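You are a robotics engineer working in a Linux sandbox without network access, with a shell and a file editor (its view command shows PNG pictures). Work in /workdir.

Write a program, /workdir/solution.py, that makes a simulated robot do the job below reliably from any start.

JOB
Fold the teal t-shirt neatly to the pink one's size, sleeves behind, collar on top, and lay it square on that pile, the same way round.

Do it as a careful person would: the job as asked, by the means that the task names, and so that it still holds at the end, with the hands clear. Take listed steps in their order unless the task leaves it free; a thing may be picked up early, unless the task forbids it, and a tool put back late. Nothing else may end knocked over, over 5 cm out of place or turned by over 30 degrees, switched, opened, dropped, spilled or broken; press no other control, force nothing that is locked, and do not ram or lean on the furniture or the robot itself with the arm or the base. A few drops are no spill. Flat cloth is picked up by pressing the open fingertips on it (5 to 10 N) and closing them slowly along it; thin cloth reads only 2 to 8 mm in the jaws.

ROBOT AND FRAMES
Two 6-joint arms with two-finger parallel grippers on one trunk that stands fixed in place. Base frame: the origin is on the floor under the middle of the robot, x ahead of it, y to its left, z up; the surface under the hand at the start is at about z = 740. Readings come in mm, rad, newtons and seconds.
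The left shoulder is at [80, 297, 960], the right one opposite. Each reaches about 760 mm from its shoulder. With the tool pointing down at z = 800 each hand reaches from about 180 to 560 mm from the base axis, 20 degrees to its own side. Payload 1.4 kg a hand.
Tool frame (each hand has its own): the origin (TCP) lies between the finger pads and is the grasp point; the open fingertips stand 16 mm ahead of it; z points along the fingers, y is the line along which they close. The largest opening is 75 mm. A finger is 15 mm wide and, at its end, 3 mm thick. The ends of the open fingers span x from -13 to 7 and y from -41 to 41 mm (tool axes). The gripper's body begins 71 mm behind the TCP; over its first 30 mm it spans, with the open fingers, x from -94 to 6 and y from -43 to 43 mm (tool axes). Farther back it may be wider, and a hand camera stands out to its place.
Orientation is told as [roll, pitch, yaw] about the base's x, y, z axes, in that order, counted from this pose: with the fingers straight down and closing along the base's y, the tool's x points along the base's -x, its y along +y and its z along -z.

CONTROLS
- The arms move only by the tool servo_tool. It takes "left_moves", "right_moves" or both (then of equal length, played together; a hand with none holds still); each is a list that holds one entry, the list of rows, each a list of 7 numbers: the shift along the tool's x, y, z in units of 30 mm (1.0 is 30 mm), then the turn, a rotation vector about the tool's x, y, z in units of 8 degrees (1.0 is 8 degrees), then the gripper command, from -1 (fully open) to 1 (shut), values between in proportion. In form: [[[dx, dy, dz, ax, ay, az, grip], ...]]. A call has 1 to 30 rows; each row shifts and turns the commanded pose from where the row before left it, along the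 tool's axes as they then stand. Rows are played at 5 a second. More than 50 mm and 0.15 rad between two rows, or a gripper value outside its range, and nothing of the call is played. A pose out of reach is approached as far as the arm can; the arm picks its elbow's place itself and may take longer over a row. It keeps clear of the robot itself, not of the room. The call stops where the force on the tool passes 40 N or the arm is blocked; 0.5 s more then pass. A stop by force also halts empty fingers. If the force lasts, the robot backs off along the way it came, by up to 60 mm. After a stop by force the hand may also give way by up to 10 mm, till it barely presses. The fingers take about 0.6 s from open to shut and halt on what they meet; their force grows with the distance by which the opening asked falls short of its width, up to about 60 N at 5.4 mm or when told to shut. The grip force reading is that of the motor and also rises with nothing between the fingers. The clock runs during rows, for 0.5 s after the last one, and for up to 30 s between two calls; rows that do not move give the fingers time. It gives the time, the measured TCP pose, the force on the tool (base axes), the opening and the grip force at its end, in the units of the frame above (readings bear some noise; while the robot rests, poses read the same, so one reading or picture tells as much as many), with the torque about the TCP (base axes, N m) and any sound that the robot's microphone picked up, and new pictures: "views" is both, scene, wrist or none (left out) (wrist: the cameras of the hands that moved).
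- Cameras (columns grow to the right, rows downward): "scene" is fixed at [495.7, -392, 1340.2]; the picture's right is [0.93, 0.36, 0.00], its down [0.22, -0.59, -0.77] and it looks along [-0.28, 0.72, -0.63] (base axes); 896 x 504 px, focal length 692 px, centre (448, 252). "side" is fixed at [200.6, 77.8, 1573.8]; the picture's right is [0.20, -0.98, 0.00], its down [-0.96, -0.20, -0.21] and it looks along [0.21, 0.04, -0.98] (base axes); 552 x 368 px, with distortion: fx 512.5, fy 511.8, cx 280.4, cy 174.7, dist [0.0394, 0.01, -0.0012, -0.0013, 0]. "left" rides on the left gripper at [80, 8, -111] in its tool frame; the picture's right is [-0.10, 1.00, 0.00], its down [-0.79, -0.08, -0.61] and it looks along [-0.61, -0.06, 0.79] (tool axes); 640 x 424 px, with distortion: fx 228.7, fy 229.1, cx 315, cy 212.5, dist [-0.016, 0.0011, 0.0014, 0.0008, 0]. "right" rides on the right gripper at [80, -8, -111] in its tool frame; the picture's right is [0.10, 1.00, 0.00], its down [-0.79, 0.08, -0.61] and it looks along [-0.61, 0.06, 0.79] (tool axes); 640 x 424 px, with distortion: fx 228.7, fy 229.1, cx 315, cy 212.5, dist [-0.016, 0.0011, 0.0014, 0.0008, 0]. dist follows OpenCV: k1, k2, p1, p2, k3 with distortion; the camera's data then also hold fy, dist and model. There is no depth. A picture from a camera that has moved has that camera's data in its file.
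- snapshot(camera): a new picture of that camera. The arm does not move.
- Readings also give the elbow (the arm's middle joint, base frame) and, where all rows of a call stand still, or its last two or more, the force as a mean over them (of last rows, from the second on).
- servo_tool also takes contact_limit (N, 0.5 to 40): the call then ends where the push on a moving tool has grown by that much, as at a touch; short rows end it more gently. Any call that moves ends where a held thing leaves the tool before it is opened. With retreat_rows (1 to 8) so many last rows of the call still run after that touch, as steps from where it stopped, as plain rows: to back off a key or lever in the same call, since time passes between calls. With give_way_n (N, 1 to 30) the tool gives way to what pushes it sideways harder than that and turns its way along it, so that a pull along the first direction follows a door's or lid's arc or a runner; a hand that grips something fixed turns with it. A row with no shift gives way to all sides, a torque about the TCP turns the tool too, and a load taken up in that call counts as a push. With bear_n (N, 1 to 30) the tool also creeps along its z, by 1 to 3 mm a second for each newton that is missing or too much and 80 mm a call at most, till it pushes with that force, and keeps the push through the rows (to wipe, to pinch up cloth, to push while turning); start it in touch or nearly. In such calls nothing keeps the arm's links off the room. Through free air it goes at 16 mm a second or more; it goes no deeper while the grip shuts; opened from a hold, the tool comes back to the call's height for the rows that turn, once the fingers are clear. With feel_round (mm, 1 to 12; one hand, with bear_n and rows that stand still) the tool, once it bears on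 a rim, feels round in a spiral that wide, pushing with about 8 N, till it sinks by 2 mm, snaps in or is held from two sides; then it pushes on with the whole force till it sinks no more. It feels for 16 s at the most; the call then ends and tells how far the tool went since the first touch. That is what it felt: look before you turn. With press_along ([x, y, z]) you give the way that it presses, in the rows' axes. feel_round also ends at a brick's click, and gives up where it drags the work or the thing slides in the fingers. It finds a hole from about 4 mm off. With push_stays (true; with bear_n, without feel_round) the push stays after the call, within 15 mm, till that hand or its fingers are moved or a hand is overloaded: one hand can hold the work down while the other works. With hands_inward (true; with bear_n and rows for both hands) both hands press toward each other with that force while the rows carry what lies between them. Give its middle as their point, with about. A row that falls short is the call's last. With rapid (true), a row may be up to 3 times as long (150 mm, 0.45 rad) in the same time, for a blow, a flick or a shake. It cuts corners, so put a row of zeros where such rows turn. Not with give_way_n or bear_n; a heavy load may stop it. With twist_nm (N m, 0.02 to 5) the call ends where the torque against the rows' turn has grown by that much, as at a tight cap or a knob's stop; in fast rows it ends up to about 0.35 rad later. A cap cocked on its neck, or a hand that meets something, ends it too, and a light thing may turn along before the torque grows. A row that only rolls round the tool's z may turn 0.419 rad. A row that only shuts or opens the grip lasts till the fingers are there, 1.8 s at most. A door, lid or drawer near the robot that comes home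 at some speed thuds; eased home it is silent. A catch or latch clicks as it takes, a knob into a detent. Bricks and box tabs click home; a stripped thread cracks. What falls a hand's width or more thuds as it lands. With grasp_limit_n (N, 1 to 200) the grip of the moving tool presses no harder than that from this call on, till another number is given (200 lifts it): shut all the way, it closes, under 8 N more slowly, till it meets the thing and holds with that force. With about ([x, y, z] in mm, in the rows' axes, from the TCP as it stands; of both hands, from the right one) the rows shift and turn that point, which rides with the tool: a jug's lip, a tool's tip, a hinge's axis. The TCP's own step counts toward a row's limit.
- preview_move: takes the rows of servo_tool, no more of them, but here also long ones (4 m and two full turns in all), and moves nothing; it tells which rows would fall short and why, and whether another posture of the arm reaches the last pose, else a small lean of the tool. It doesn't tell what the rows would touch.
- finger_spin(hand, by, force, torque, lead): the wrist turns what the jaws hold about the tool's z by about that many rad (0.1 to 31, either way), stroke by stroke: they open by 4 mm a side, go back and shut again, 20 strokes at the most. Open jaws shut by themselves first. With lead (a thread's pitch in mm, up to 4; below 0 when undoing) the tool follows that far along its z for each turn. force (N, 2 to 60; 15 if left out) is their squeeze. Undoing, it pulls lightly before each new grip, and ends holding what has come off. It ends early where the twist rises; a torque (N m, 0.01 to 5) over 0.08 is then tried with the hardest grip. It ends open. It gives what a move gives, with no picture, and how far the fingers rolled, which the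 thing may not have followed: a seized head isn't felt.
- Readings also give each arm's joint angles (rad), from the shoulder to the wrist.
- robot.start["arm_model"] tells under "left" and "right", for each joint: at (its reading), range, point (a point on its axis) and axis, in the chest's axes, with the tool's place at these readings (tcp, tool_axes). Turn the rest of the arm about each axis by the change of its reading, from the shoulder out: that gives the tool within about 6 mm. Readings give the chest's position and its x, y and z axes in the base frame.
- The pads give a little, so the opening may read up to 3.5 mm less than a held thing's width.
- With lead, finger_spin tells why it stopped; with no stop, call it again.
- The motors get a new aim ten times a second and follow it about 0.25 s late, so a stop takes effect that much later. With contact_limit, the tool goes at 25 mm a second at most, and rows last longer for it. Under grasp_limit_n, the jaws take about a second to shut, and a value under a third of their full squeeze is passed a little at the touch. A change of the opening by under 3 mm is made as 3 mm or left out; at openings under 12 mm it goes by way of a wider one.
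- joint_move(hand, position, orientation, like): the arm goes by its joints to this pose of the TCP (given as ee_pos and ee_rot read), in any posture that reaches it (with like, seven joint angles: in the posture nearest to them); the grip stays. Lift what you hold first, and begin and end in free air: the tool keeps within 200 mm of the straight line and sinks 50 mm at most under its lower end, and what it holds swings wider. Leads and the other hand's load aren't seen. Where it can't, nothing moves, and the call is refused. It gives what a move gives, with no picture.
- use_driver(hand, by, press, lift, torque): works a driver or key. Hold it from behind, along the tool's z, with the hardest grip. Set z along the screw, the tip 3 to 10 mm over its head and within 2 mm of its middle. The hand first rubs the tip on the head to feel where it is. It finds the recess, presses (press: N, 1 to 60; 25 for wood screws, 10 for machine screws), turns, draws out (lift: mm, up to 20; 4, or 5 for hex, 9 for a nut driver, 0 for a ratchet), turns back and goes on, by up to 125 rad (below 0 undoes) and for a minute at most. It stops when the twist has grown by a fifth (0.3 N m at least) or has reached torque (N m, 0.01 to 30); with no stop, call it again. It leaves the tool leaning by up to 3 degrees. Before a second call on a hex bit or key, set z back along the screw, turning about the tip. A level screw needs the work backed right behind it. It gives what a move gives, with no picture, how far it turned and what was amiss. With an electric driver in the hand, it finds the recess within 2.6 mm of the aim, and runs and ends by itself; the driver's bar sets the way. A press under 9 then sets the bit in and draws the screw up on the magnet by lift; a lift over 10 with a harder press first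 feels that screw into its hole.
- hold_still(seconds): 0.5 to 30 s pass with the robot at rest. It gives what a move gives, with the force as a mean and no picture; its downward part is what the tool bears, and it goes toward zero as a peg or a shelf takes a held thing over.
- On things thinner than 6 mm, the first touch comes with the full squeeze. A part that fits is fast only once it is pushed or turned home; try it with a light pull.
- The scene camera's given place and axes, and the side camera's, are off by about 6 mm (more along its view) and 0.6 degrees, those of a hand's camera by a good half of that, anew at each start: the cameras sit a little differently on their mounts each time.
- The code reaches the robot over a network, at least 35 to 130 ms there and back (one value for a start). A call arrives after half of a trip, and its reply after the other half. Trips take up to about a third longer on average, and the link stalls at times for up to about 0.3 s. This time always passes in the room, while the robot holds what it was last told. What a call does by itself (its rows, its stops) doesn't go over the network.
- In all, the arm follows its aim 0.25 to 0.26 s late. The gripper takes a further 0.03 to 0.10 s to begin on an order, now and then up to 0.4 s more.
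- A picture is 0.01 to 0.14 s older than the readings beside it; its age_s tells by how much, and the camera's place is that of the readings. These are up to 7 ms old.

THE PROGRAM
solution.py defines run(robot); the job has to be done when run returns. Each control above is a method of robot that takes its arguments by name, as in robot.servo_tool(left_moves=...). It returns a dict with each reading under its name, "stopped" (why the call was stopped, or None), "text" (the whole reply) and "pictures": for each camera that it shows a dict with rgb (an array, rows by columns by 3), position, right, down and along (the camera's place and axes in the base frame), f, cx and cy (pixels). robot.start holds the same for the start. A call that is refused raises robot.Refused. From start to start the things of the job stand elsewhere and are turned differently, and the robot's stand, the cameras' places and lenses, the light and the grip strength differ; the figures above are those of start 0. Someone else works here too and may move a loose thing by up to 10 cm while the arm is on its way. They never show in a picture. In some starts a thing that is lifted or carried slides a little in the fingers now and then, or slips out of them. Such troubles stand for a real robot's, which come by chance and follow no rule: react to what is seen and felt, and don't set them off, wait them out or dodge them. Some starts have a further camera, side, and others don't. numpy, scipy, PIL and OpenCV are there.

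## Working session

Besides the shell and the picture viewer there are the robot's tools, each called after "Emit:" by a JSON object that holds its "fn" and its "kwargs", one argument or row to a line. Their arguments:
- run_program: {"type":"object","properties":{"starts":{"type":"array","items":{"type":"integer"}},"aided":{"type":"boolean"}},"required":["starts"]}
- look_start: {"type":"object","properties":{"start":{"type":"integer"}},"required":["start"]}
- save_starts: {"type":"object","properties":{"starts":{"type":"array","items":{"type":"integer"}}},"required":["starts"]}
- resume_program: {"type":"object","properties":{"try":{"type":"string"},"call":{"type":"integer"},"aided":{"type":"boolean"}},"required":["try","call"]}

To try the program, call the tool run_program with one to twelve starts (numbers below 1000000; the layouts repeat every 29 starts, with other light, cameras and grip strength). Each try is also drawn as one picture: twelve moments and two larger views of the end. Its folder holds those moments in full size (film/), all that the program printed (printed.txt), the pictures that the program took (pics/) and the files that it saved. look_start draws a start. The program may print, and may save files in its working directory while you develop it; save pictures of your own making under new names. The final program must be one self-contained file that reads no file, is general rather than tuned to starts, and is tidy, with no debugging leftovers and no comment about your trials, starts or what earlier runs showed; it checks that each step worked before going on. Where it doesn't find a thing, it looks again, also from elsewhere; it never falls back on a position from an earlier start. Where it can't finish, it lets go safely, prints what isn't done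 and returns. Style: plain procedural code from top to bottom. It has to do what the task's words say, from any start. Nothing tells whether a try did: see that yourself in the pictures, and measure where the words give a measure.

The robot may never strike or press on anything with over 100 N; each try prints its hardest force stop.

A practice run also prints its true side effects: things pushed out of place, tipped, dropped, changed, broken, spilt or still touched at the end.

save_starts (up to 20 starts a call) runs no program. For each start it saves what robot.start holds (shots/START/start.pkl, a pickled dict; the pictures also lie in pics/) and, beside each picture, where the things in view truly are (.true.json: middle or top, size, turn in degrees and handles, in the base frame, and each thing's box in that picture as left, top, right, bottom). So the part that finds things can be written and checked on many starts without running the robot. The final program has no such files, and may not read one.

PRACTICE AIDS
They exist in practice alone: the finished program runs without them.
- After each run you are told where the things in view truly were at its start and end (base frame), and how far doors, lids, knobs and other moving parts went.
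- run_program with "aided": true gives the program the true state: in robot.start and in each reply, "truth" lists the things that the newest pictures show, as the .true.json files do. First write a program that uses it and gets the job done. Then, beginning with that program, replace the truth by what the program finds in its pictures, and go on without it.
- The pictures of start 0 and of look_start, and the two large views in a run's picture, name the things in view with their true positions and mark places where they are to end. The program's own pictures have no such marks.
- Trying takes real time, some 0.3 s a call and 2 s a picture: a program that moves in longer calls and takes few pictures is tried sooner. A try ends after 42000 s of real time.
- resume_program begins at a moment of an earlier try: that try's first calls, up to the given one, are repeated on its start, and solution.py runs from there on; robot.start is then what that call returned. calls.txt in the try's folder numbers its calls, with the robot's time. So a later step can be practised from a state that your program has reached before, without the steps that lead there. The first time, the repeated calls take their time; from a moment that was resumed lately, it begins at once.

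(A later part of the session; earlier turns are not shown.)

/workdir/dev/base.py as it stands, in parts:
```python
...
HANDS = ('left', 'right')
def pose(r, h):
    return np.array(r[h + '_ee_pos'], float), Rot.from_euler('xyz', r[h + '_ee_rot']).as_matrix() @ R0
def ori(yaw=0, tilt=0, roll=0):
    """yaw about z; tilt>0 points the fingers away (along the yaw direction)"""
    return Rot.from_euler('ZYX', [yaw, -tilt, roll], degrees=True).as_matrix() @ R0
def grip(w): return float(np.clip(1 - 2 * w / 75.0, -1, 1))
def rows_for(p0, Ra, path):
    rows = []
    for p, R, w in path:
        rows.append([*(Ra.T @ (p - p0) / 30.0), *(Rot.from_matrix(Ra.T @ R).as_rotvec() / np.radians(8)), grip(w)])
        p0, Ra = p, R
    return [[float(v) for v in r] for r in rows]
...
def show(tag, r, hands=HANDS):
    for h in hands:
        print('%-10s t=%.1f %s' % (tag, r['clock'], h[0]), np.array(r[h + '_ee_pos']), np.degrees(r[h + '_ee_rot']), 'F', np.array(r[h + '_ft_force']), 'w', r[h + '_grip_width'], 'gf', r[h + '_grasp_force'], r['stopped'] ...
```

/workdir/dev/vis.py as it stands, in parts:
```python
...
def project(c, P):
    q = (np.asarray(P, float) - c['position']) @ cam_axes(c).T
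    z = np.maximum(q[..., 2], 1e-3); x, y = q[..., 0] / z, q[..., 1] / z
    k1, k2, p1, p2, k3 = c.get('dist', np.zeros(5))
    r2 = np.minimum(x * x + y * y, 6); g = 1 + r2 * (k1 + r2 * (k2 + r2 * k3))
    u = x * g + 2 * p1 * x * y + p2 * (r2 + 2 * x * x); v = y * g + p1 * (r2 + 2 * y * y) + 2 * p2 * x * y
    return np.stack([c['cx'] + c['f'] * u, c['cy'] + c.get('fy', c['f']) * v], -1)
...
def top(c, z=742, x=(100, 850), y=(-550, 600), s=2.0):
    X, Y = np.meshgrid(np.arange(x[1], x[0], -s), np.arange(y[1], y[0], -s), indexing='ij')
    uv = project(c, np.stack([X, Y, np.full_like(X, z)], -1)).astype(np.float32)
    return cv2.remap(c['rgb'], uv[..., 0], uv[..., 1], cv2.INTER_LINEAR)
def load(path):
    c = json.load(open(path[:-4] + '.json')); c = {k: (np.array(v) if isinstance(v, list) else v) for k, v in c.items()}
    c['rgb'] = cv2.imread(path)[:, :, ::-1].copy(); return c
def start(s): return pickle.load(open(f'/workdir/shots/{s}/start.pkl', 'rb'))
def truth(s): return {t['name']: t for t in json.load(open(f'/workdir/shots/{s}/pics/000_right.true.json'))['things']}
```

View /workdir/pics/m.png

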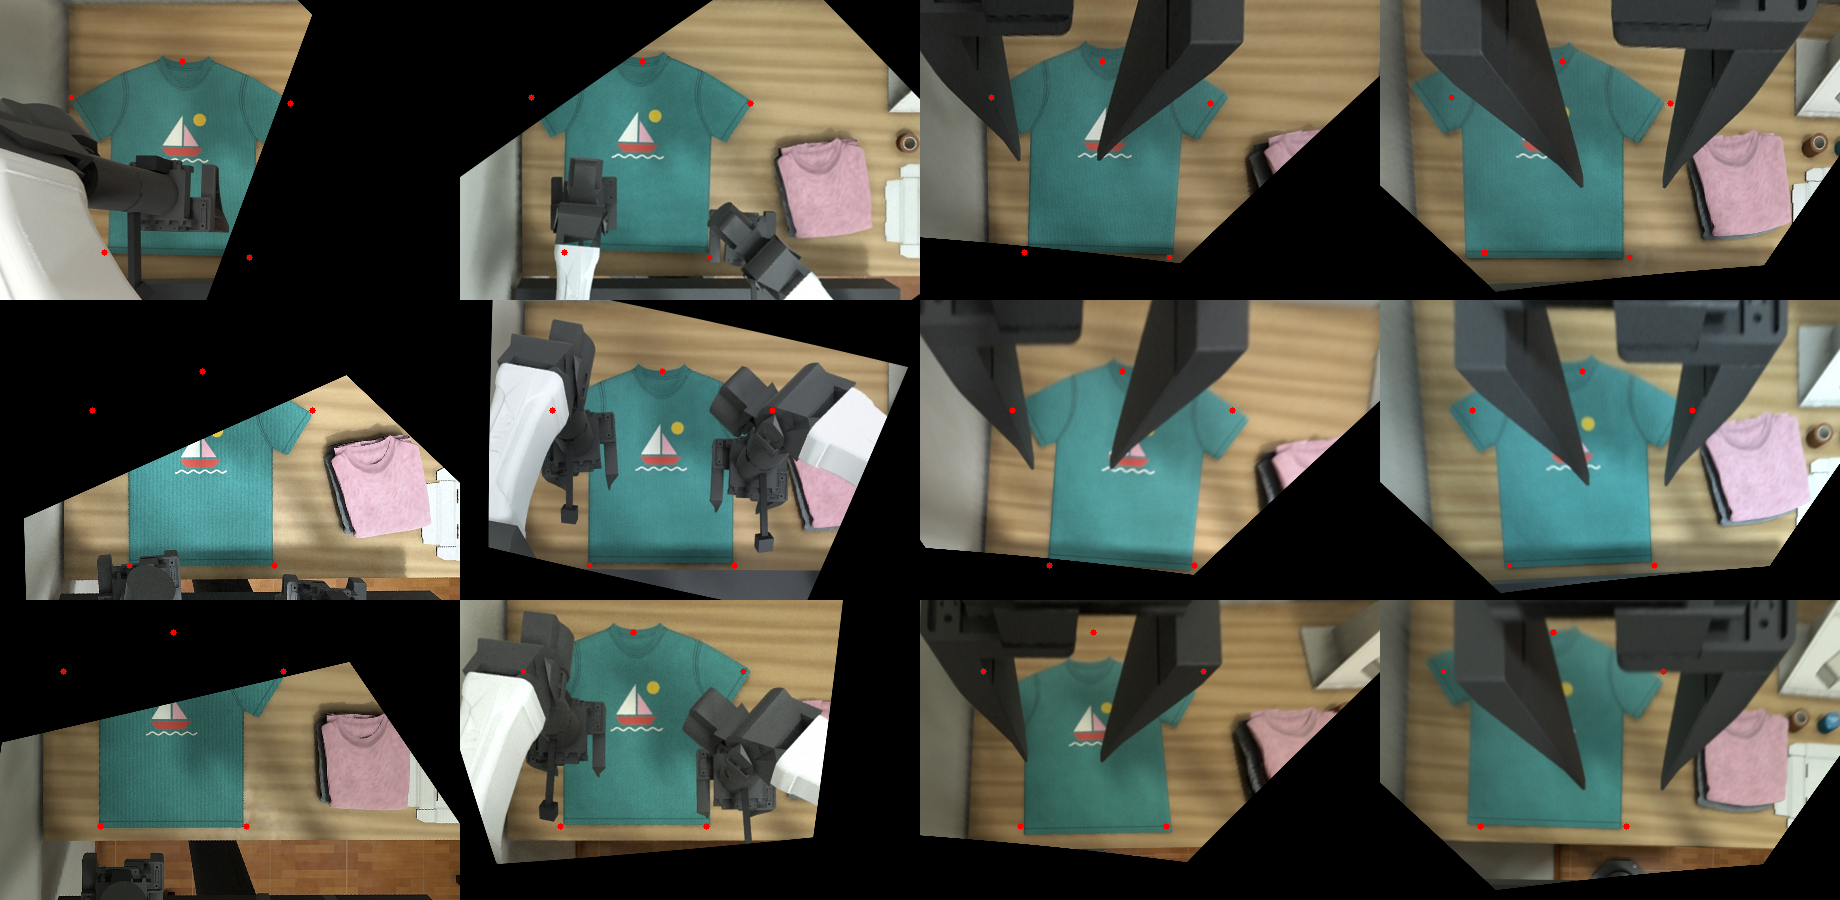

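```bash
cd /workdir/dev; cat > t2.py <<'E'
from vis import *
def teal(rgb):
    f=rgb.astype(np.float32); r,g,b=f[...,0],f[...,1],f[...,2]
    return ((g+b)/2-r)/(f.sum(-1)/3+10)
ims=[]
for s,c in ((14,'scene'),(16,'side'),(27,'side')):
    d=start(s); t=truth(s)['teal t-shirt']; cam=d['pictures'][c]
    oc=np.array(t['own_corners']); o=(oc[0]+oc[1])/2; u=np.array(t['neck'])-o; u[2]=0; u/=np.linalg.norm(u); v=np.array([-u[1],u[0],0])
    A,B=np.meshgrid(np.arange(540,-20,-1.),np.arange(300,-300,-1.),indexing='ij')
    uv=project(cam,o+A[...,None]*u+B[...,None]*v).astype(np.float32)
    im=cv2.remap(cam['rgb'],uv[...,0],uv[...,1],cv2.INTER_CUBIC)
    m=(teal(im)>0.15).astype(np.uint8)
    cs=max(cv2.findContours(m,cv2.RETR_EXTERNAL,cv2.CHAIN_APPROX_NONE)[0],key=cv2.contourArea)
    print(s,[(540-int(p[0][1]),300-int(p[0][0])) for p in cv2.approxPolyDP(cs,2.5,True)])
    ims.append(im[:,:,::-1])
cv2.imwrite('/workdir/pics/m.png',np.hstack(ims))
E
python3 t2.py
```

```text
14 [(406, -250), (451, -172), (483, -85), (498, -65), (486, -42), (481, -8), (485, 27), (497, 50), (484, 63), (443, 165), (378, 269), (372, 271), (285, 216), (281, 205), (293, 179), (291, 173), (234, 171), (223, 126), (229, 122), (231, 108), (246, 105), (247, 63), (241, 42), (243, 38), (236, 26), (244, 15), (243, 7), (237, 1), (244, -14), (238, -29), (244, -43), (238, -59), (242, -70), (237, -71), (232, -62), (239, -46), (232, -29), (239, -17), (231, -5), (225, -8), (225, -25), (221, -34), (211, -34), (207, -27), (147, -27), (144, -31), (148, -56), (226, -56), (229, -59), (229, -84), (221, -97), (151, -102), (117, -109), (78, -127), (63, -127), (59, 93), (2, 90), (3, -114), (223, -189), (294, -189), (288, -211)]
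16 [(412, -249), (460, -164), (491, -80), (506, -62), (497, -49), (489, -14), (492, 27), (505, 54), (490, 73), (449, 174), (445, 174), (443, 163), (430, 154), (421, 139), (405, 127), (313, 147), (300, 159), (290, 155), (286, 148), (290, 97), (284, 90), (128, 78), (117, 107), (205, 114), (209, 122), (207, 127), (139, 123), (136, 141), (126, 145), (122, 176), (9, 176), (9, -185), (43, -186), (50, -181), (109, -184), (114, -181), (111, -166), (39, -166), (39, -138), (178, -138), (186, -146), (200, -138), (253, -186), (298, -186), (301, -189), (287, -222), (325, -249)]
27 [(390, -288), (459, -174), (491, -87), (506, -67), (496, -48), (490, -19), (492, 19), (505, 51), (491, 68), (460, 148), (377, 158), (359, 168), (342, 170), (320, 155), (320, 140), (312, 133), (310, 79), (306, 73), (295, 70), (146, 72), (125, 88), (142, 100), (228, 101), (232, 104), (229, 117), (168, 116), (165, 119), (167, 132), (158, 140), (158, 171), (155, 175), (6, 174), (5, -188), (27, -189), (21, -184), (37, -159), (184, -157), (198, -170), (240, -124), (250, -124), (295, -144), (345, -190), (340, -208), (309, -242), (379, -288)]
```

View /workdir/pics/m.png

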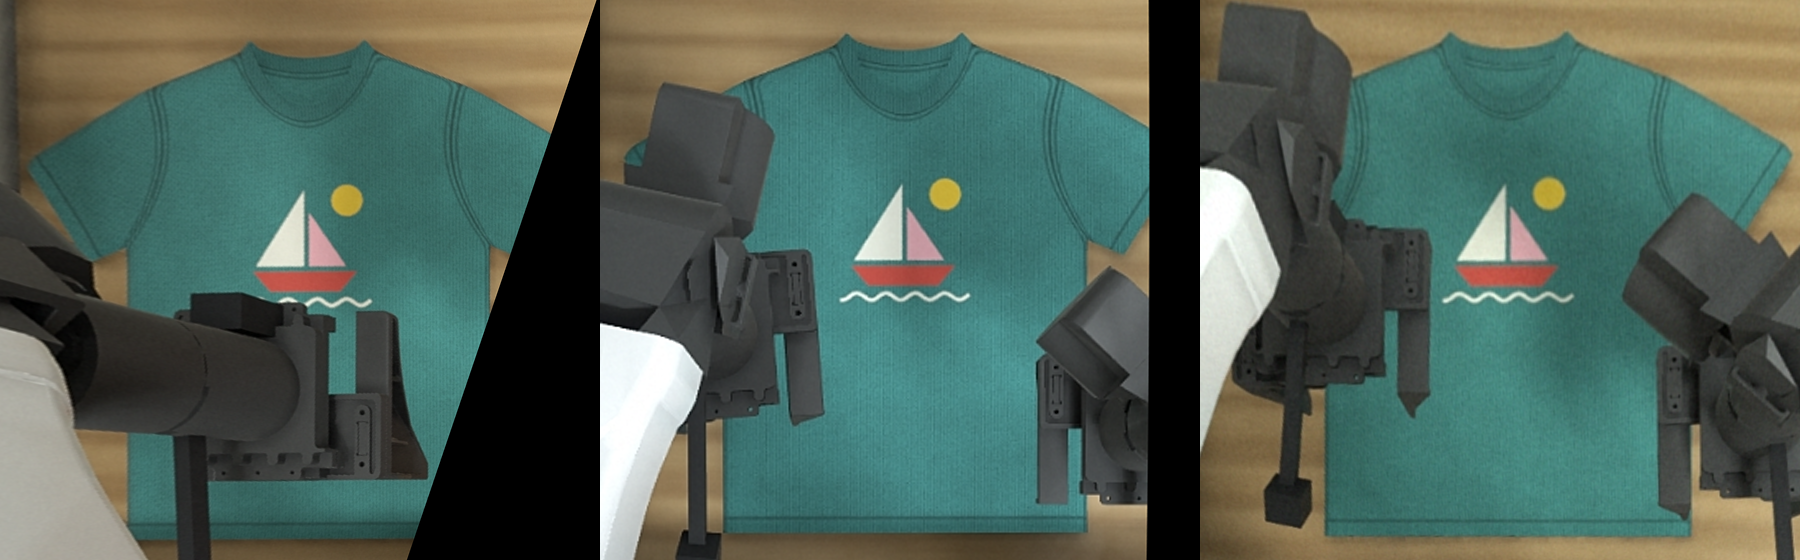

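```bash
cd /workdir/dev; cat >> vis.py <<'E'
HALF=[(0,0),(0,182),(296,182),(282,214),(383,279),(456,166),(484,80),(500,59),(489,40),(484,0)]
OUT=np.array(HALF+[(u,-v) for u,v in HALF[-2:0:-1]],float)
def tealness(rgb):
    f=rgb.astype(np.float32); r,g,b=f[...,0],f[...,1],f[...,2]
    return ((g+b)/2-r)/(f.sum(-1)/3+10)
def densify(P,step=3):
    out=[]
    for a,b in zip(P,np.roll(P,-1,0)):
        n=max(1,int(np.linalg.norm(b-a)/step)); out+= [a+(b-a)*k/n for k in range(n)]
    return np.array(out)
def true_outline(t):
    oc=np.array(t['own_corners']); o=(oc[0]+oc[1])/2; u=np.array(t['neck'])-o; u[2]=0; u/=np.linalg.norm(u); v=np.array([-u[1],u[0],0])
    D=densify(OUT,1); return o+D[:,:1]*u+D[:,1:]*v
def wood_edge(rgb):
    T=tealness(cv2.GaussianBlur(rgb,(0,0),0.8)); m=(T>0.1).astype(np.uint8)
    core=cv2.dilate((T>0.25).astype(np.uint8),np.ones((5,5))); m&=core
    wood=cv2.dilate((T<-0.22).astype(np.uint8),np.ones((9,9)))
    pts=np.vstack([c[:,0] for c in cv2.findContours(m,cv2.RETR_EXTERNAL,cv2.CHAIN_APPROX_NONE)[0] if cv2.contourArea(c)>100])
    h,w=m.shape; ok=(wood[pts[:,1],pts[:,0]]>0)&(pts[:,0]>2)&(pts[:,1]>2)&(pts[:,0]<w-3)&(pts[:,1]<h-3)
    return pts[ok].astype(float)
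E
cat > t3.py <<'E'
from vis import *
from scipy.optimize import least_squares
from scipy.spatial import cKDTree
np.set_printoptions(precision=1,suppress=True)
def moved(c,x,piv):
    R=Rot.from_rotvec(np.radians(x[:3])).as_matrix(); d=dict(c)
    for k in('right','down','along'): d[k]=R@c[k]
    d['position']=piv+R@(c['position']-piv)+x[3:]; return d
for s in range(0,29,2):
    d=start(s); P=true_outline(truth(s)['teal t-shirt'])
    line='%2d'%s
    for h in('left','right'):
        c=d['pictures'][h]; e=wood_edge(c['rgb']); piv=np.array(d[h+'_ee_pos'])
        def res(x):
            return np.r_[cKDTree(project(moved(c,x,piv),P)).query(e)[0], x[3:]/10]
        x=np.zeros(6)
        for fs in (20,5,1): x=least_squares(res,x,loss='soft_l1' if fs>1 else 'cauchy',f_scale=fs,diff_step=None,x_scale=[1,1,1,5,5,5]).x
        line+='  %s rot %-18s tcp %-20s res %.1f'%(h[0],x[:3],x[3:],np.median(res(x)))
    print(line)
E
python3 t3.py
```

```text
 0  l rot [ 0.2 -1.3 -0.3]   tcp [-0.9 -0.1  3.7]     res 0.4  r rot [-2.5 -0.6  0.1]   tcp [ 3.7 -2.1  0.6]     res 0.4
 2  l rot [1.7 2.1 0.3]      tcp [1.2 3.2 5.8]        res 0.5  r rot [-2.1 -2.3  0.7]   tcp [3.2 1.9 1.9]        res 0.4
 4  l rot [ 1.2 -3.8 -2.2]   tcp [-8.7 -1.7  6. ]     res 0.3  r rot [ 1.3 -2.9 -3.5]   tcp [-8.2  6.6  9.4]     res 0.4
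 6  l rot [-0.6 -2.9  2.6]   tcp [ 3.7 -1.7  1.9]     res 0.6  r rot [ 2.4 -5.3  0.8]   tcp [-3.7  9.9  5.2]     res 0.4
 8  l rot [-0.6 -3.3  0.2]   tcp [-11.9  -7.5   7.1]  res 0.4  r rot [-3.  -1.6 -2.2]   tcp [ 1.1 -2.1 -0.2]     res 0.4
10  l rot [1.6 0.7 1.3]      tcp [-5.2  2.2 10.1]     res 0.4  r rot [ 0.2  0.2 -1.1]   tcp [17.8 -4.8 -8.9]     res 0.5
12  l rot [ 2.3 -0.8  1.8]   tcp [ 3.6 -0.1  0.2]     res 0.5  r rot [ 1.4 -3.4 -3.6]   tcp [15.3 13.5 -6. ]     res 0.5
14  l rot [1.3 2.4 0.2]      tcp [0.4 2.9 3.3]        res 0.4  r rot [-3.2  1.4 -1.6]   tcp [ 6.5 -7.5 -2.1]     res 0.4
16  l rot [2.4 1.2 4.7]      tcp [-1.7  2.7  2.5]     res 0.4  r rot [ 2.5  0.2 -0.5]   tcp [-0.5  5.   1.3]     res 0.3
18  l rot [-0.1 -0.7 -1. ]   tcp [0.4 0.3 0.9]        res 0.4  r rot [-1.3  0.3 -0.9]   tcp [ 2.5 -1.8  3.4]     res 0.4
20  l rot [-0.   0.5  1.3]   tcp [ 5.8  1.5 -4.9]     res 0.4  r rot [0.3 1.5 2.7]      tcp [-3.3 -0.7  5.9]     res 0.4
22  l rot [1.9 1.4 2.5]      tcp [ 0.9 -0.9  4.9]     res 0.3  r rot [-0.8  0.   1.3]   tcp [-2.3 -2.   3.6]     res 0.4
24  l rot [-2.4 -3.   5.8]   tcp [4.8 1.6 0.7]        res 0.5  r rot [ 0.6 -2.1  1.9]   tcp [-9.1  4.3  6.8]     res 0.4
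26  l rot [0.4 0.2 0.2]      tcp [-1.6 -1.2  6.2]     res 0.4  r rot [-0.  -0.2 -0.6]   tcp [-7.3  1.4  9.4]     res 0.4
28  l rot [ 2.4  1.4 -0.7]   tcp [-4.1  1.   8.6]     res 0.4  r rot [-3.2  2.  -3.9]   tcp [ 5.8 -8.2 -7.7]     res 0.4
```

```bash
cd /workdir/dev; cat > t4.py <<'E'
from vis import *
ims=[]
for s in range(29):
    d=start(s); acc=[]
    for c in ('scene','side'):
        acc.append(top(d['pictures'][c],x=(50,950),y=(-550,650),s=4).astype(float))
    # prefer table-ish (saturated) pixels
    sat=[(a.max(-1)-a.min(-1))+0.05*a.max(-1) for a in acc]
    im=np.where((sat[0]>sat[1])[...,None],acc[0],acc[1]).astype(np.uint8)[:,:,::-1].copy()
    for x in (200,600): cv2.line(im,(0,(950-x)//4),(300,(950-x)//4),(255,255,0),1)
    for y in (0,): cv2.line(im,((650-y)//4,0),((650-y)//4,225),(255,255,0),1)
    cv2.putText(im,str(s),(5,20),0,0.7,(0,255,255),2); ims.append(im)
ims.append(ims[0]*0)
cv2.imwrite('/workdir/pics/m.png',np.vstack([np.hstack(ims[i:i+6]) for i in range(0,30,6)]))
E
python3 t4.py
```

```text
(no output)
```

View /workdir/pics/m.png

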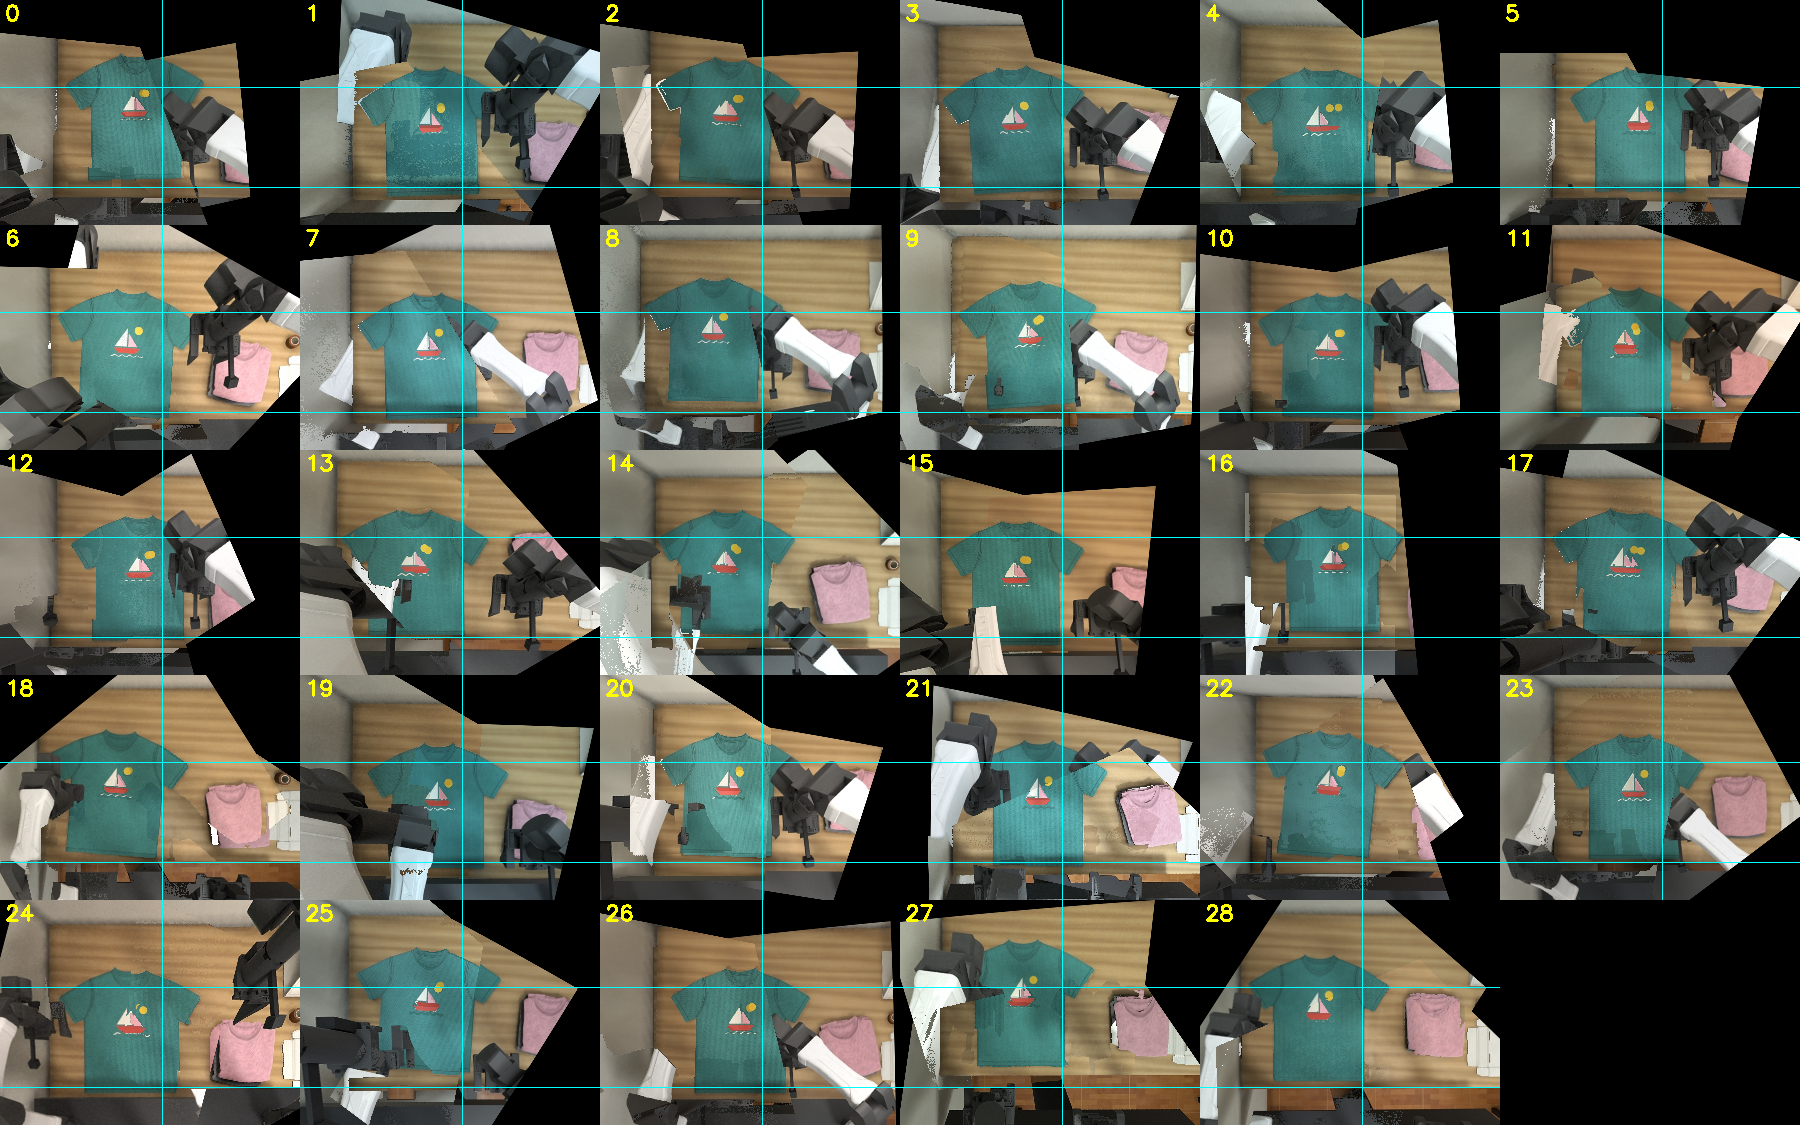

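```bash
cd /workdir/dev; cat > kin.py <<'E'
SIDE = {'left': 1.0, 'right': -1.0}
def ik(h, p, R):
    """Joint angles (turn, shoulder, elbow, wrist pitch, wrist side, roll), wrist point; None if too far."""
    z, x = R[:, 2], R[:, 0]
    w = p - 166 * z - 44 * x - [60, 300 * SIDE[h], 960]
    q1 = np.arctan2(w[1], w[0]); e = np.array([np.cos(q1), np.sin(q1), 0]); a = np.array([-e[1], e[0], 0])
    q5 = np.arcsin(np.clip(z @ a, -1, 1)); pitch = np.arctan2(z @ e, z[2]) % (2 * np.pi)
    r, up = w @ e - 20 - 74 * np.sin(pitch), w[2] - 74 * np.cos(pitch)
    d = np.hypot(r, up); c = (d * d - 264 ** 2 - 252.3 ** 2) / (2 * 264 * 252.3)
    if abs(c) > 1: return None
    bend = np.arccos(c); q2 = np.arctan2(r, up) - np.arctan2(252.3 * np.sin(bend), 264 + 252.3 * c)
    q3 = bend + 0.24; q4 = pitch - q2 - q3
    b = np.cos(pitch) * e - np.sin(pitch) * np.array([0, 0, 1.])
    q6 = np.arctan2(np.cross(b, x) @ z, b @ x)
    return np.array([q1, q2, q3, q4, q5, q6])
def margin(h, p, R):
    q = ik(h, p, R)
    if q is None: return -1.0
    return min(q[2] - 0.5, 3.0 - q[2], 1.5 - abs(q[3]), 1.45 - abs(q[4]), 2.0 - abs(q[5]), 2.0 - q[1])
def leaned(yaw, lean, toward):
    """Tool with that yaw, its fingers leaning by lean degrees toward the compass direction toward."""
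    t = np.radians(toward)
    return Rot.from_rotvec(np.radians(lean) * np.array([np.sin(t), -np.cos(t), 0])).as_matrix() @ ori(yaw)
def radial(h, p): return np.degrees(np.arctan2(p[1] - 300 * SIDE[h], p[0] - 60))
E
cat > t5.py <<'E'
exec(open('base.py').read()); exec(open('kin.py').read())
from vis import *
for s in (0,1):
  d=start(s)
  for h in HANDS: print(np.round(ik(h,*pose(d,h)),3).tolist(), d[h+'_joint angles'])
for z in (756,850,950,1050,1150,1250):
    o=[]
    for lean in (0,20,30,35,40,45,60,75,90):
        rr=[r for r in range(100,800,5) if margin('left',np.array([60+r,300,z]),ori(0,lean))>0]
        o.append('%d:%s'%(lean,(rr[0],rr[-1]) if rr else None))
    print(z,*o)
E
python3 t5.py
```

```text
[-0.174, 0.263, 1.638, 1.24, -0.005, -0.174] [0.173, 0.264, 0.0, 1.635, 1.241, 1.566, 0.173]
[0.813, 0.383, 1.478, 1.273, -0.005, 0.813] [0.813, 0.384, 0.0, 1.475, 1.276, 1.576, 0.812]
[-0.216, 0.15, 1.776, 1.212, -0.006, -0.216] [0.216, 0.148, 0.0, 1.775, 1.213, 1.564, 0.216]
[0.786, 0.339, 1.372, 1.428, -0.002, 0.786] [0.787, 0.339, 0.0, 1.372, 1.429, 1.574, 0.787]
756 0:(100, 485) 20:(155, 570) 30:(200, 610) 35:(220, 630) 40:(240, 650) 45:(260, 670) 60:(325, 715) 75:(470, 740) 90:(590, 745)
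850 0:(100, 470) 20:(100, 555) 30:(100, 595) 35:(100, 620) 40:(100, 640) 45:(100, 660) 60:(295, 715) 75:(350, 750) 90:(540, 765)
950 0:(100, 410) 20:(100, 515) 30:(100, 560) 35:(100, 585) 40:(100, 610) 45:(100, 630) 60:(125, 695) 75:(150, 740) 90:(355, 770)
1050 0:None 20:(115, 445) 30:(100, 500) 35:(100, 525) 40:(100, 550) 45:(100, 575) 60:(125, 650) 75:(150, 710) 90:(170, 750)
1150 0:None 20:None 30:(245, 345) 35:(180, 420) 40:(145, 455) 45:(120, 485) 60:(125, 580) 75:(150, 655) 90:(170, 715)
1250 0:None 20:None 30:None 35:None 40:None 45:None 60:(140, 450) 75:(150, 565) 90:(170, 645)
```

```bash
cd /workdir; cat > dev/lib1.py <<'E'
TABLE = 740.0
G = {}
def call(tag, **kw):
    r = G['robot'].servo_tool(**kw); G['now'] = r
    show(tag, r, [h for h in HANDS if h + '_moves' in kw])
    for l in r['text'].split('\n'):
        if 'reach' in l or 'sound' in l or 'left the' in l or 'stop' in l: print('   !!', l[:250])
    return r
def here(h): return pose(G['now'], h)
def glide(tag, keys, step=40.0, views=None, hold=0, **kw):
    hands = list(keys[0]); poses = {h: [here(h)] + [k[h] for k in keys] for h in hands}
    cost = [max(max(np.linalg.norm(poses[h][i + 1][0] - poses[h][i][0]) / step, Rot.from_matrix(poses[h][i][1].T @ poses[h][i + 1][1]).magnitude() / 0.13) for h in hands) + 1e-6 for i in range(len(keys))]
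    s = np.r_[0, np.cumsum(cost)]; n = int(np.ceil(s[-1])) + 1
    v = np.ones(n); v[0] = v[-1] = 0.5
    t = np.minimum(np.cumsum(v) / v.sum() * s[-1], s[-1]); t = np.r_[t, [t[-1]] * hold]
    path = {}
    for h in hands:
        P = np.array([p for p, R in poses[h]]); Rs = Slerp(s, Rot.from_matrix([R for p, R in poses[h]]))(t).as_matrix()
        path[h] = [(np.array([np.interp(x, s, P[:, k]) for k in range(3)]), R, G['w'][h]) for x, R in zip(t, Rs)]
        m = [margin(h, p, R) for p, R, w in path[h]]
        if min(m) < -0.02: print('   margin', tag, h, np.round(m, 2).tolist())
    for i in range(0, len(t), 30):
        k = {h + '_moves': [rows_for(*(here(h) if i == 0 else path[h][i - 1][:2]), path[h][i:i + 30])] for h in hands}
        if views and i + 30 >= len(t): k['views'] = views
        r = call(tag, **k, **kw)
    print('      err', {h: np.round(here(h)[0] - keys[-1][h][0], 1).tolist() for h in hands})
    return r
def aim(h, p, yaw, lean0=0.0, toward0=None):
    """Least extra lean along the arm that brings the pose within reach."""
    base = leaned(yaw, lean0, yaw if toward0 is None else toward0); best = None
    t = np.radians(radial(h, p)); ax = np.array([np.sin(t), -np.cos(t), 0])
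    for a in range(0, 95, 2):
        R = Rot.from_rotvec(np.radians(a) * ax).as_matrix() @ base; m = margin(h, p, R)
        if m > 0.04: return p, R
        if best is None or m > best[0]: best = (m, R)
    return p, best[1]
def tipped(p, R): return p - 16 * R[:, 2]
def at(h, tip, yaw, lean=0.0):
    """Pose that has the fingertips at tip."""
    tip = np.array(tip, float); R = aim(h, tip + [0, 0, 12], yaw, lean)[1]
    return aim(h, tipped(tip, R), yaw, lean)
def least_tilt(h, tip, yaw, lo=0):
    for a in range(lo, 46):
        R = ori(yaw, a)
        if margin(h, tipped(np.array(tip, float), R), R) > 0.03: return a
    return 45
def pinch(tag, spots, opening=30.0, force=6, views='both'):
    """spots: hand -> (x, y, yaw, tilt)"""
    for h in spots: G['w'][h] = opening
    key = lambda z: {h: (tipped(np.array([s[0], s[1], z]), ori(s[2], s[3])), ori(s[2], s[3])) for h, s in spots.items()}
    glide(tag + ' over', [{h: at(h, (s[0], s[1], TABLE + 60), s[2], s[3]) for h, s in spots.items()}, key(TABLE + 22)], step=45)
    a = np.radians(np.mean([s[3] for s in spots.values()]))
    k = {h + '_moves': [[[0, 0, 0, 0, 0, 0, grip(opening)]] * 8] for h in spots}
    call(tag + ' press', bear_n=force, press_along=[float(np.sin(a)), 0, float(np.cos(a))], views='wrist', **k)
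    k = {h + '_moves': [[[0, 0, 0, 0, 0, 0, grip(w)] for w in np.r_[np.linspace(opening, 0, 7)[1:], 0]]] for h in spots}
    call(tag + ' shut', bear_n=force, press_along=[float(np.sin(a)), 0, float(np.cos(a))], views=views, **k)
    for h in spots: G['w'][h] = 0
def let_go(tag, hands, away, opening=22.0):
    for h in hands: G['w'][h] = opening
    call(tag + ' open', **{h + '_moves': [[[0, 0, 0, 0, 0, 0, grip(opening)]] * 2] for h in hands})
    glide(tag + ' off', [{h: (here(h)[0] + np.array(away) * f + [0, 0, z], here(h)[1]) for h in hands} for f, z in ((1, 10), (1.3, 45))], step=25, views='both')
def snap(*c):
    for x in c: G['robot'].snapshot(camera=x)
def begin(robot):
    G.update(robot=robot, now=robot.start, w={h: 75.0 for h in HANDS}, t0=time.time())
    T = {t['name']: t for t in robot.start['truth']}; t = T['teal t-shirt']; oc = np.array(t['own_corners'])
    o = (oc[0] + oc[1]) / 2; u = np.array(t['neck']) - o; u[2] = 0; u /= np.linalg.norm(u)
    pk = T['folded pink t-shirt']
    return o[:2], u[:2], np.array(pk['centre'][:2]), pk['yaw'] + 90
def report():
    for t in G['now'].get('truth', []):
        if 'teal' in t['name']: print('   TRUE', t['own_corners'], t['neck'], t['top_z'], t['lies_open'], 'wall %.0f' % (time.time() - G['t0']))
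E
cat > dev/e2.py <<'E'
L, Rr = 'left', 'right'
def park():
    glide('park', [{L: at(L, (330, 300, 950), 0), Rr: at(Rr, (250, -330, 950), 0)}], step=48, views='both'); snap('side'); report()
def under(tag, far, near, xs, y, sgn, yend, zlay=False):
    """sgn: the outward direction of the flap"""
    yf = radial(far, (xs[1], y)); tf = least_tilt(far, (xs[1], y, TABLE), yf); print('far', yf, tf)
    pinch(tag, {far: (xs[1], y, yf, tf), near: (xs[0], y, 0, 0)})
    key = lambda y, z: {far: at(far, (xs[1] + 3, y, TABLE + z), yf, tf), near: at(near, (xs[0] - 3, y, TABLE + z), 0)}
    if not zlay:
        top = yend - sgn * 180
        glide(tag + ' lift', [key(y + (top - y) * 0.1, 50), key(y + (top - y) * 0.5, 130), key(top, 180)], step=30, views='both', hold=1); snap('side'); report()
        glide(tag + ' lay', [key(top + sgn * 8, 160), key(yend - sgn * 80, 85), key(yend - sgn * 15, 25), key(yend, 10)], step=25, views='both'); report()
    else:
        top = yend - sgn * 200
        glide(tag + ' lift', [key(y, 100), key(y, 250), key(top + sgn * 165, 385)], step=35, views='both', hold=2); snap('side'); report()
        glide(tag + ' lay1', [key(top + sgn * 160, 370), key(top + sgn * 80, 290), key(top, 205)], step=25, views='both'); snap('side'); report()
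        glide(tag + ' lay2', [key(top + sgn * 20, 185), key(yend - sgn * 80, 92), key(yend - sgn * 15, 27), key(yend, 10)], step=25, views='both'); report()
    let_go(tag, HANDS, (0, sgn * 22, 0)); snap('side'); report()
def carry(x, yc, pile, pyaw, half=80):
    pinch('C', {L: (x, yc + half, -90, 30), Rr: (x, yc - half, 90, 30)})
    def key(c, z, a=0):
        v = np.array([-np.sin(np.radians(a)), np.cos(np.radians(a))]) * (half + 2)
        return {L: at(L, (*(c + v), z), a - 90, 30), Rr: at(Rr, (*(c - v), z), a + 90, 30)}
    c = np.array([x, yc]); d = np.array([np.cos(np.radians(pyaw)), np.sin(np.radians(pyaw))])
    glide('C lift', [key(c, TABLE + 60), key(c, TABLE + 180), key(c, 1035)], step=30, views='both'); snap('side'); report()
    f = pile + d * 122
    glide('C over', [key((c + f) / 2, 1035, pyaw / 2), key(f, 1035, pyaw)], step=30, views='both', hold=2); snap('side'); report()
    glide('C lay', [key(f - d * 5, 1012, pyaw), key(f - d * 80, 942, pyaw), key(f - d * 160, 865, pyaw), key(f - d * 222, 806, pyaw), key(f - d * 236, 793, pyaw)], step=25, views='both'); report()
    let_go('C', HANDS, (*(-d * 22), 0)); report()
    glide('end', [{L: at(L, (300, 100, 950), 0), Rr: at(Rr, (pile[0] - 60, pile[1], 930), 0)}], step=48, views='both'); snap('side'); report()
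def run(robot):
    o, u, pile, pyaw = begin(robot)
    xs = (o[0] + 35, o[0] + 440)
    if abs(pile[0] - 396) < 3:      # one side at a time
        glide('pre', [{L: at(L, (230, 150, 900), 0), Rr: at(Rr, (500, -100, 900), 25, 20)}], step=48)
        under('A', Rr, L, xs, o[1] - 107, -1, -100)
        glide('swap', [{L: at(L, (300, 200, 880), 0), Rr: at(Rr, (400, -200, 880), 0)}, {L: at(L, (550, 150, 860), -20, 30), Rr: at(Rr, (230, -50, 860), 0)}], step=48, views='both'); snap('side'); report()
        t = [t for t in G['now']['truth'] if 'teal' in t['name']][0]; yl = t['own_corners'][0][1] - 75
        under('B', L, Rr, xs, yl, 1, yl - 8)
        park()
        carry(o[0] + 248, yl - 107, pile, pyaw)
    elif abs(pile[0] - 335) < 3:    # both sides in one lay
        glide('pre', [{L: at(L, (230, 150, 900), 0), Rr: at(Rr, (500, -100, 900), 25, 20)}], step=48)
        under('A', Rr, L, xs, o[1] - 107, -1, -90, zlay=True)
        park()
    else:                           # half fold first
        x = o[0] + 248
        pinch('H', {L: (x, o[1] + 160, -90, 10), Rr: (x, o[1] - 160, 90, 10)})
        key = lambda x, z: {L: at(L, (x, o[1] + 162, TABLE + z), -90, 10), Rr: at(Rr, (x, o[1] - 162, TABLE + z), 90, 10)}
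        glide('H lift', [key(x - 10, 60), key(x - 90, 190), key(215, 265)], step=30, views='both', hold=2); snap('side'); report()
        glide('H lay', [key(220, 235), key(340, 120), key(440, 25), key(460, 10)], step=25, views='both'); report()
        let_go('H', HANDS, (22, 0, 0)); park()
        t = [t for t in G['now']['truth'] if 'teal' in t['name']][0]; xc = t['neck'][0] + 130; yc = t['neck'][1]
        pinch('S', {L: (xc, yc + 165, 0, 0)})
        key = lambda v, z: {L: at(L, (xc, yc + v, TABLE + z), 0)}
        glide('S fold', [key(150, 45), key(107, 75), key(70, 55), key(52, 15)], step=20, views='both'); report()
        let_go('S', [L], (0, -22, 0)); park()
E
cat dev/base.py dev/kin.py dev/lib1.py dev/e2.py > solution.py
cat > dev/dry.py <<'E'
"""Kinematic dry run of solution.py: checks row limits and reach only."""
import sys, pickle, json, numpy as np
from scipy.spatial.transform import Rotation as Rot
ns={}; exec(open('/workdir/solution.py').read(), ns)
class Fake:
    Refused=RuntimeError
    def __init__(s,n):
        s.start=pickle.load(open(f'/workdir/shots/{n}/start.pkl','rb')); s.start['truth']=json.load(open(f'/workdir/shots/{n}/pics/000_right.true.json'))['things']; s.r=dict(s.start); s.r['text']=''
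    def snapshot(s,camera): return s.r
    def servo_tool(s,**k):
        r=dict(s.r)
        for h in('left','right'):
            if h+'_moves' not in k: continue
            rows=np.array(k[h+'_moves'][0]); assert len(rows)<=30
            p,R=ns['pose'](r,h)
            for row in rows:
                assert np.linalg.norm(row[:3])*30<=50 and np.linalg.norm(row[3:6])*np.radians(8)<=0.15, row
                p=p+R@row[:3]*30; R=R@Rot.from_rotvec(row[3:6]*np.radians(8)).as_matrix()
            if 'bear_n' in k: p[2]=740-16*R[2,2]
            r[h+'_ee_pos']=p.tolist(); r[h+'_ee_rot']=Rot.from_matrix(R@ns['R0']).as_euler('xyz').tolist()
        r['clock']+=len(rows)*0.2+0.6; s.r=r; return r
ns['run'](Fake(int(sys.argv[1])))
E
for s in 21 19 26; do python3 dev/dry.py $s | grep -E "margin|far|Err|lift|over|lay" | cut -c1-130; done
```

```text
far 26.927677851040503 34
A over     t=3.8 l [222. -12. 778.] [0. 0. 0.] F [ 0.6  0.8 -0.2] w 74.9 gf 0.0 
A over     t=3.8 r [619.  -16.1 775.3] [  0.  -34.   26.9] F [0.  0.3 0.2] w 74.9 gf 0.1 
A lift     t=10.4 l [219.  80. 936.] [0. 0. 0.] F [ 0.6  0.8 -0.2] w 74.9 gf 0.0 
A lift     t=10.4 r [618.2  73.4 928.5] [  4.  -53.8  24.1] F [0.  0.3 0.2] w 74.9 gf 0.1 
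A lay      t=13.2 l [ 219. -100.  766.] [0. 0. 0.] F [ 0.6  0.8 -0.2] w 74.9 gf 0.0 
A lay      t=13.2 r [ 622.  -104.1  763.3] [  0.  -34.   26.9] F [0.  0.3 0.2] w 74.9 gf 0.1 
far -9.80609275989709 20
   margin B over right [0.57, 0.58, 0.57, 0.54, 0.49, 0.4, -0.07, -1.0]
B over     t=21.2 l [621.6 202.9 777. ] [  0.  -20.   -9.8] F [ 0.6  0.8 -0.2] w 74.9 gf 0.0 
B over     t=21.2 r [222. 202. 778.] [-0.  0. -0.] F [0.  0.3 0.2] w 74.9 gf 0.1 
   margin B lift right [-1.0, 0.15, 0.29, 0.3, 0.28, 0.26, 0.28, 0.29, 0.28, 0.28, 0.28]
B lift     t=28.2 l [619.2  17.7 931.2] [ -9.3 -42.7  -4.9] F [ 0.6  0.8 -0.2] w 74.9 gf 0.0 
B lift     t=28.2 r [219.  14. 936.] [-0.  0. -0.] F [0.  0.3 0.2] w 74.9 gf 0.1 
B lay      t=31.0 l [623.6 195.1 764.6] [ -0.  -22.   -9.8] F [ 0.6  0.8 -0.2] w 74.9 gf 0.0 
B lay      t=31.0 r [218.8 193.5 766. ] [ 1.9 -0.6 -0. ] F [0.  0.3 0.2] w 74.9 gf 0.1 
   margin B off right [-0.2, -1.0, -1.0, -1.0]
   margin park right [-1.0, 0.34, 0.45, 0.51, 0.54, 0.54, 0.52, 0.48, 0.43, 0.37, 0.31, 0.26, 0.23]
C over     t=40.2 l [435.  183.  775.9] [  0. -30. -90.] F [ 0.6  0.8 -0.2] w 74.9 gf 0.0 
C over     t=40.2 r [435.    7.  775.9] [  0. -30.  90.] F [0.  0.3 0.2] w 74.9 gf 0.1 
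C lift     t=47.2 l [ 433.6  185.4 1048.5] [  6.7 -31.6 -93.5] F [ 0.6  0.8 -0.2] w 74.9 gf 0.0 
C lift     t=47.2 r [ 433.9    4.1 1048.2] [ -3.7 -32.5  91.9] F [0.  0.3 0.2] w 74.9 gf 0.1 
   margin C over right [0.08, 0.13, 0.15, 0.15, 0.15, 0.14, 0.12, 0.12, 0.28, 0.35, 0.3, 0.25, 0.19, 0.13, 0.08, 0.03, -0.02, -0.0
C over     t=52.2 l [ 491.9 -220.8 1040.5] [  34.9  -60.  -103.9] F [ 0.6  0.8 -0.2] w 74.9 gf 0.0 
C over     t=52.2 r [ 517.2 -399.3 1037.2] [-81.   22.9 108.7] F [0.  0.3 0.2] w 74.9 gf 0.1 
   margin C lay right [-0.08, -0.09, -0.12, -0.14, -0.17, -0.19, -0.23, -0.27, -0.31, -0.35, -0.39, -0.43, -0.46, -0.49, -0.5, -0.
C lay      t=57.4 l [ 265.5 -274.8  806.3] [  0.3 -32.  -78.2] F [ 0.6  0.8 -0.2] w 74.9 gf 0.0 
C lay      t=57.4 r [ 303.2 -451.7  806.9] [  0. -30. 102.] F [0.  0.3 0.2] w 74.9 gf 0.1 
   margin C off right [-0.53, -0.56, -0.57, -0.58]
   margin end right [-0.5, -0.33, -0.16, 0.02, 0.19, 0.37, 0.43, 0.44, 0.45, 0.45, 0.44, 0.42, 0.4, 0.36, 0.32, 0.3]
far 26.927677851040503 34
A over     t=4.0 l [222. -12. 778.] [ 0.  0. -0.] F [-0.7  0.2 -0.3] w 75.0 gf 0.0 
A over     t=4.0 r [619.  -16.1 775.3] [  0.  -34.   26.9] F [ 0.1  0.5 -0.1] w 75.0 gf 0.0 
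A lift     t=11.8 l [ 215.9  -48.1 1139.1] [-25.9 -11.1   2.6] F [-0.7  0.2 -0.3] w 75.0 gf 0.0 
A lift     t=11.8 r [ 616.8  -61.3 1131.5] [ -3.7 -61.9  29.8] F [ 0.1  0.5 -0.1] w 75.0 gf 0.0 
A lay1     t=14.6 l [219. 110. 961.] [-0.  0. -0.] F [-0.7  0.2 -0.3] w 75.0 gf 0.0 
A lay1     t=14.6 r [617.6 102.8 952.1] [  7.7 -59.5  21.2] F [ 0.1  0.5 -0.1] w 75.0 gf 0.0 
A lay2     t=17.8 l [219. -90. 766.] [0. 0. 0.] F [-0.7  0.2 -0.3] w 75.0 gf 0.0 
A lay2     t=17.8 r [622.  -94.1 763.3] [ -0.  -34.   26.9] F [ 0.1  0.5 -0.1] w 75.0 gf 0.0 
H over     t=3.4 l [435.  257.8 777.8] [  0. -10. -90.] F [ 0.5  0.9 -0.3] w 74.9 gf 0.0 
H over     t=3.4 r [435.  -67.8 777.8] [  0. -10.  90.] F [-0.1 -0.1  0.2] w 74.9 gf 0.1 
H lift     t=11.4 l [ 213.4  260.2 1020.6] [  7.9 -11.9 -91.5] F [ 0.5  0.9 -0.3] w 74.9 gf 0.0 
H lift     t=11.4 r [ 215.   -69.8 1020.8] [  0. -10.  90.] F [-0.1 -0.1  0.2] w 74.9 gf 0.1 
H lay      t=15.2 l [460.  259.8 765.8] [  0. -10. -90.] F [ 0.5  0.9 -0.3] w 74.9 gf 0.0 
H lay      t=15.2 r [460.  -69.8 765.8] [  0. -10.  90.] F [-0.1 -0.1  0.2] w 74.9 gf 0.1 
   margin S over left [0.29, 0.44, 0.58, 0.73, 0.88, 1.03, 0.97, 0.89, 0.77, 0.6, 0.35, -0.2, -1.0, -1.0, -1.0, -1.0, -1.0, -1.0, 
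S over     t=25.8 l [801. 260. 778.] [ 0.  0. -0.] F [ 0.5  0.9 -0.3] w 74.9 gf 0.0 
   margin S fold left [-1.0, -1.0, -1.0, -1.0, -1.0, -1.0, -1.0, -1.0, -0.09, 0.13, 0.14, 0.14, 0.13, 0.1, -1.0, -1.0, -1.0, -1.0,
   margin S off left [-1.0, -1.0, -1.0, -1.0]
   margin park left [-1.0, -1.0, -1.0, -1.0, -1.0, -1.0, -1.0, 0.08, 0.19, 0.23, 0.24, 0.23]
```

```bash
cd /workdir; python3 - <<'E'
s=open('dev/lib1.py').read()
s=s.replace("""R = Rot.from_rotvec(np.radians(a) * ax).as_matrix() @ base; m = margin(h, p, R)
""","""R = Rot.from_rotvec(np.radians(a) * ax).as_matrix() @ base; q = ik(h, p, R)
        if q is not None and abs(q[5]) > 1.9: R = R @ Rot.from_rotvec([0, 0, np.clip(q[5], -1.9, 1.9) - q[5]]).as_matrix()
        m = margin(h, p, R)
""")
open('dev/lib1.py','w').write(s)
s=open('dev/e2.py').read()
s=s.replace("pinch(tag, {far: (xs[1], y, yf, tf), near: (xs[0], y, 0, 0)})","yn, tn = (40, 20) if near == Rr else (-25, 15)\n    pinch(tag, {far: (xs[1], y, yf, tf), near: (xs[0], y, yn, tn)})")
s=s.replace("TABLE + z), 0)}\n    if not zlay","TABLE + z), yn, tn)}\n    if not zlay")
s=s.replace("Rr: (x, yc - half, 90, 30)","Rr: (x, yc - half, 78, 30)").replace("a + 90, 30)","a + 78, 30)")
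open('dev/e2.py','w').write(s)
E
cat dev/base.py dev/kin.py dev/lib1.py dev/e2.py > solution.py; for s in 21 19; do python3 dev/dry.py $s | grep -E "margin|far|Err|C over|C lay" | cut -c1-130; done
```

```text
far 26.927677851040503 34
far -9.80609275989709 20
C over     t=40.2 l [435.  183.  775.9] [  0. -30. -90.] F [ 0.6  0.8 -0.2] w 74.9 gf 0.0 
C over     t=40.2 r [433.3   7.2 775.9] [ -0. -30.  78.] F [0.  0.3 0.2] w 74.9 gf 0.1 
C over     t=51.2 l [ 491.9 -220.8 1040.5] [  34.9  -60.  -103.9] F [ 0.6  0.8 -0.2] w 74.9 gf 0.0 
C over     t=51.2 r [ 526.3 -401.6 1048.1] [-26.7 -22.5 100.3] F [0.  0.3 0.2] w 74.9 gf 0.1 
C lay      t=54.8 l [ 265.5 -274.8  806.3] [  0.3 -32.  -78.2] F [ 0.6  0.8 -0.2] w 74.9 gf 0.0 
C lay      t=54.8 r [ 301.5 -451.9  806.9] [ 13.4 -27.1  62.4] F [0.  0.3 0.2] w 74.9 gf 0.1 
far 26.927677851040503 34
```

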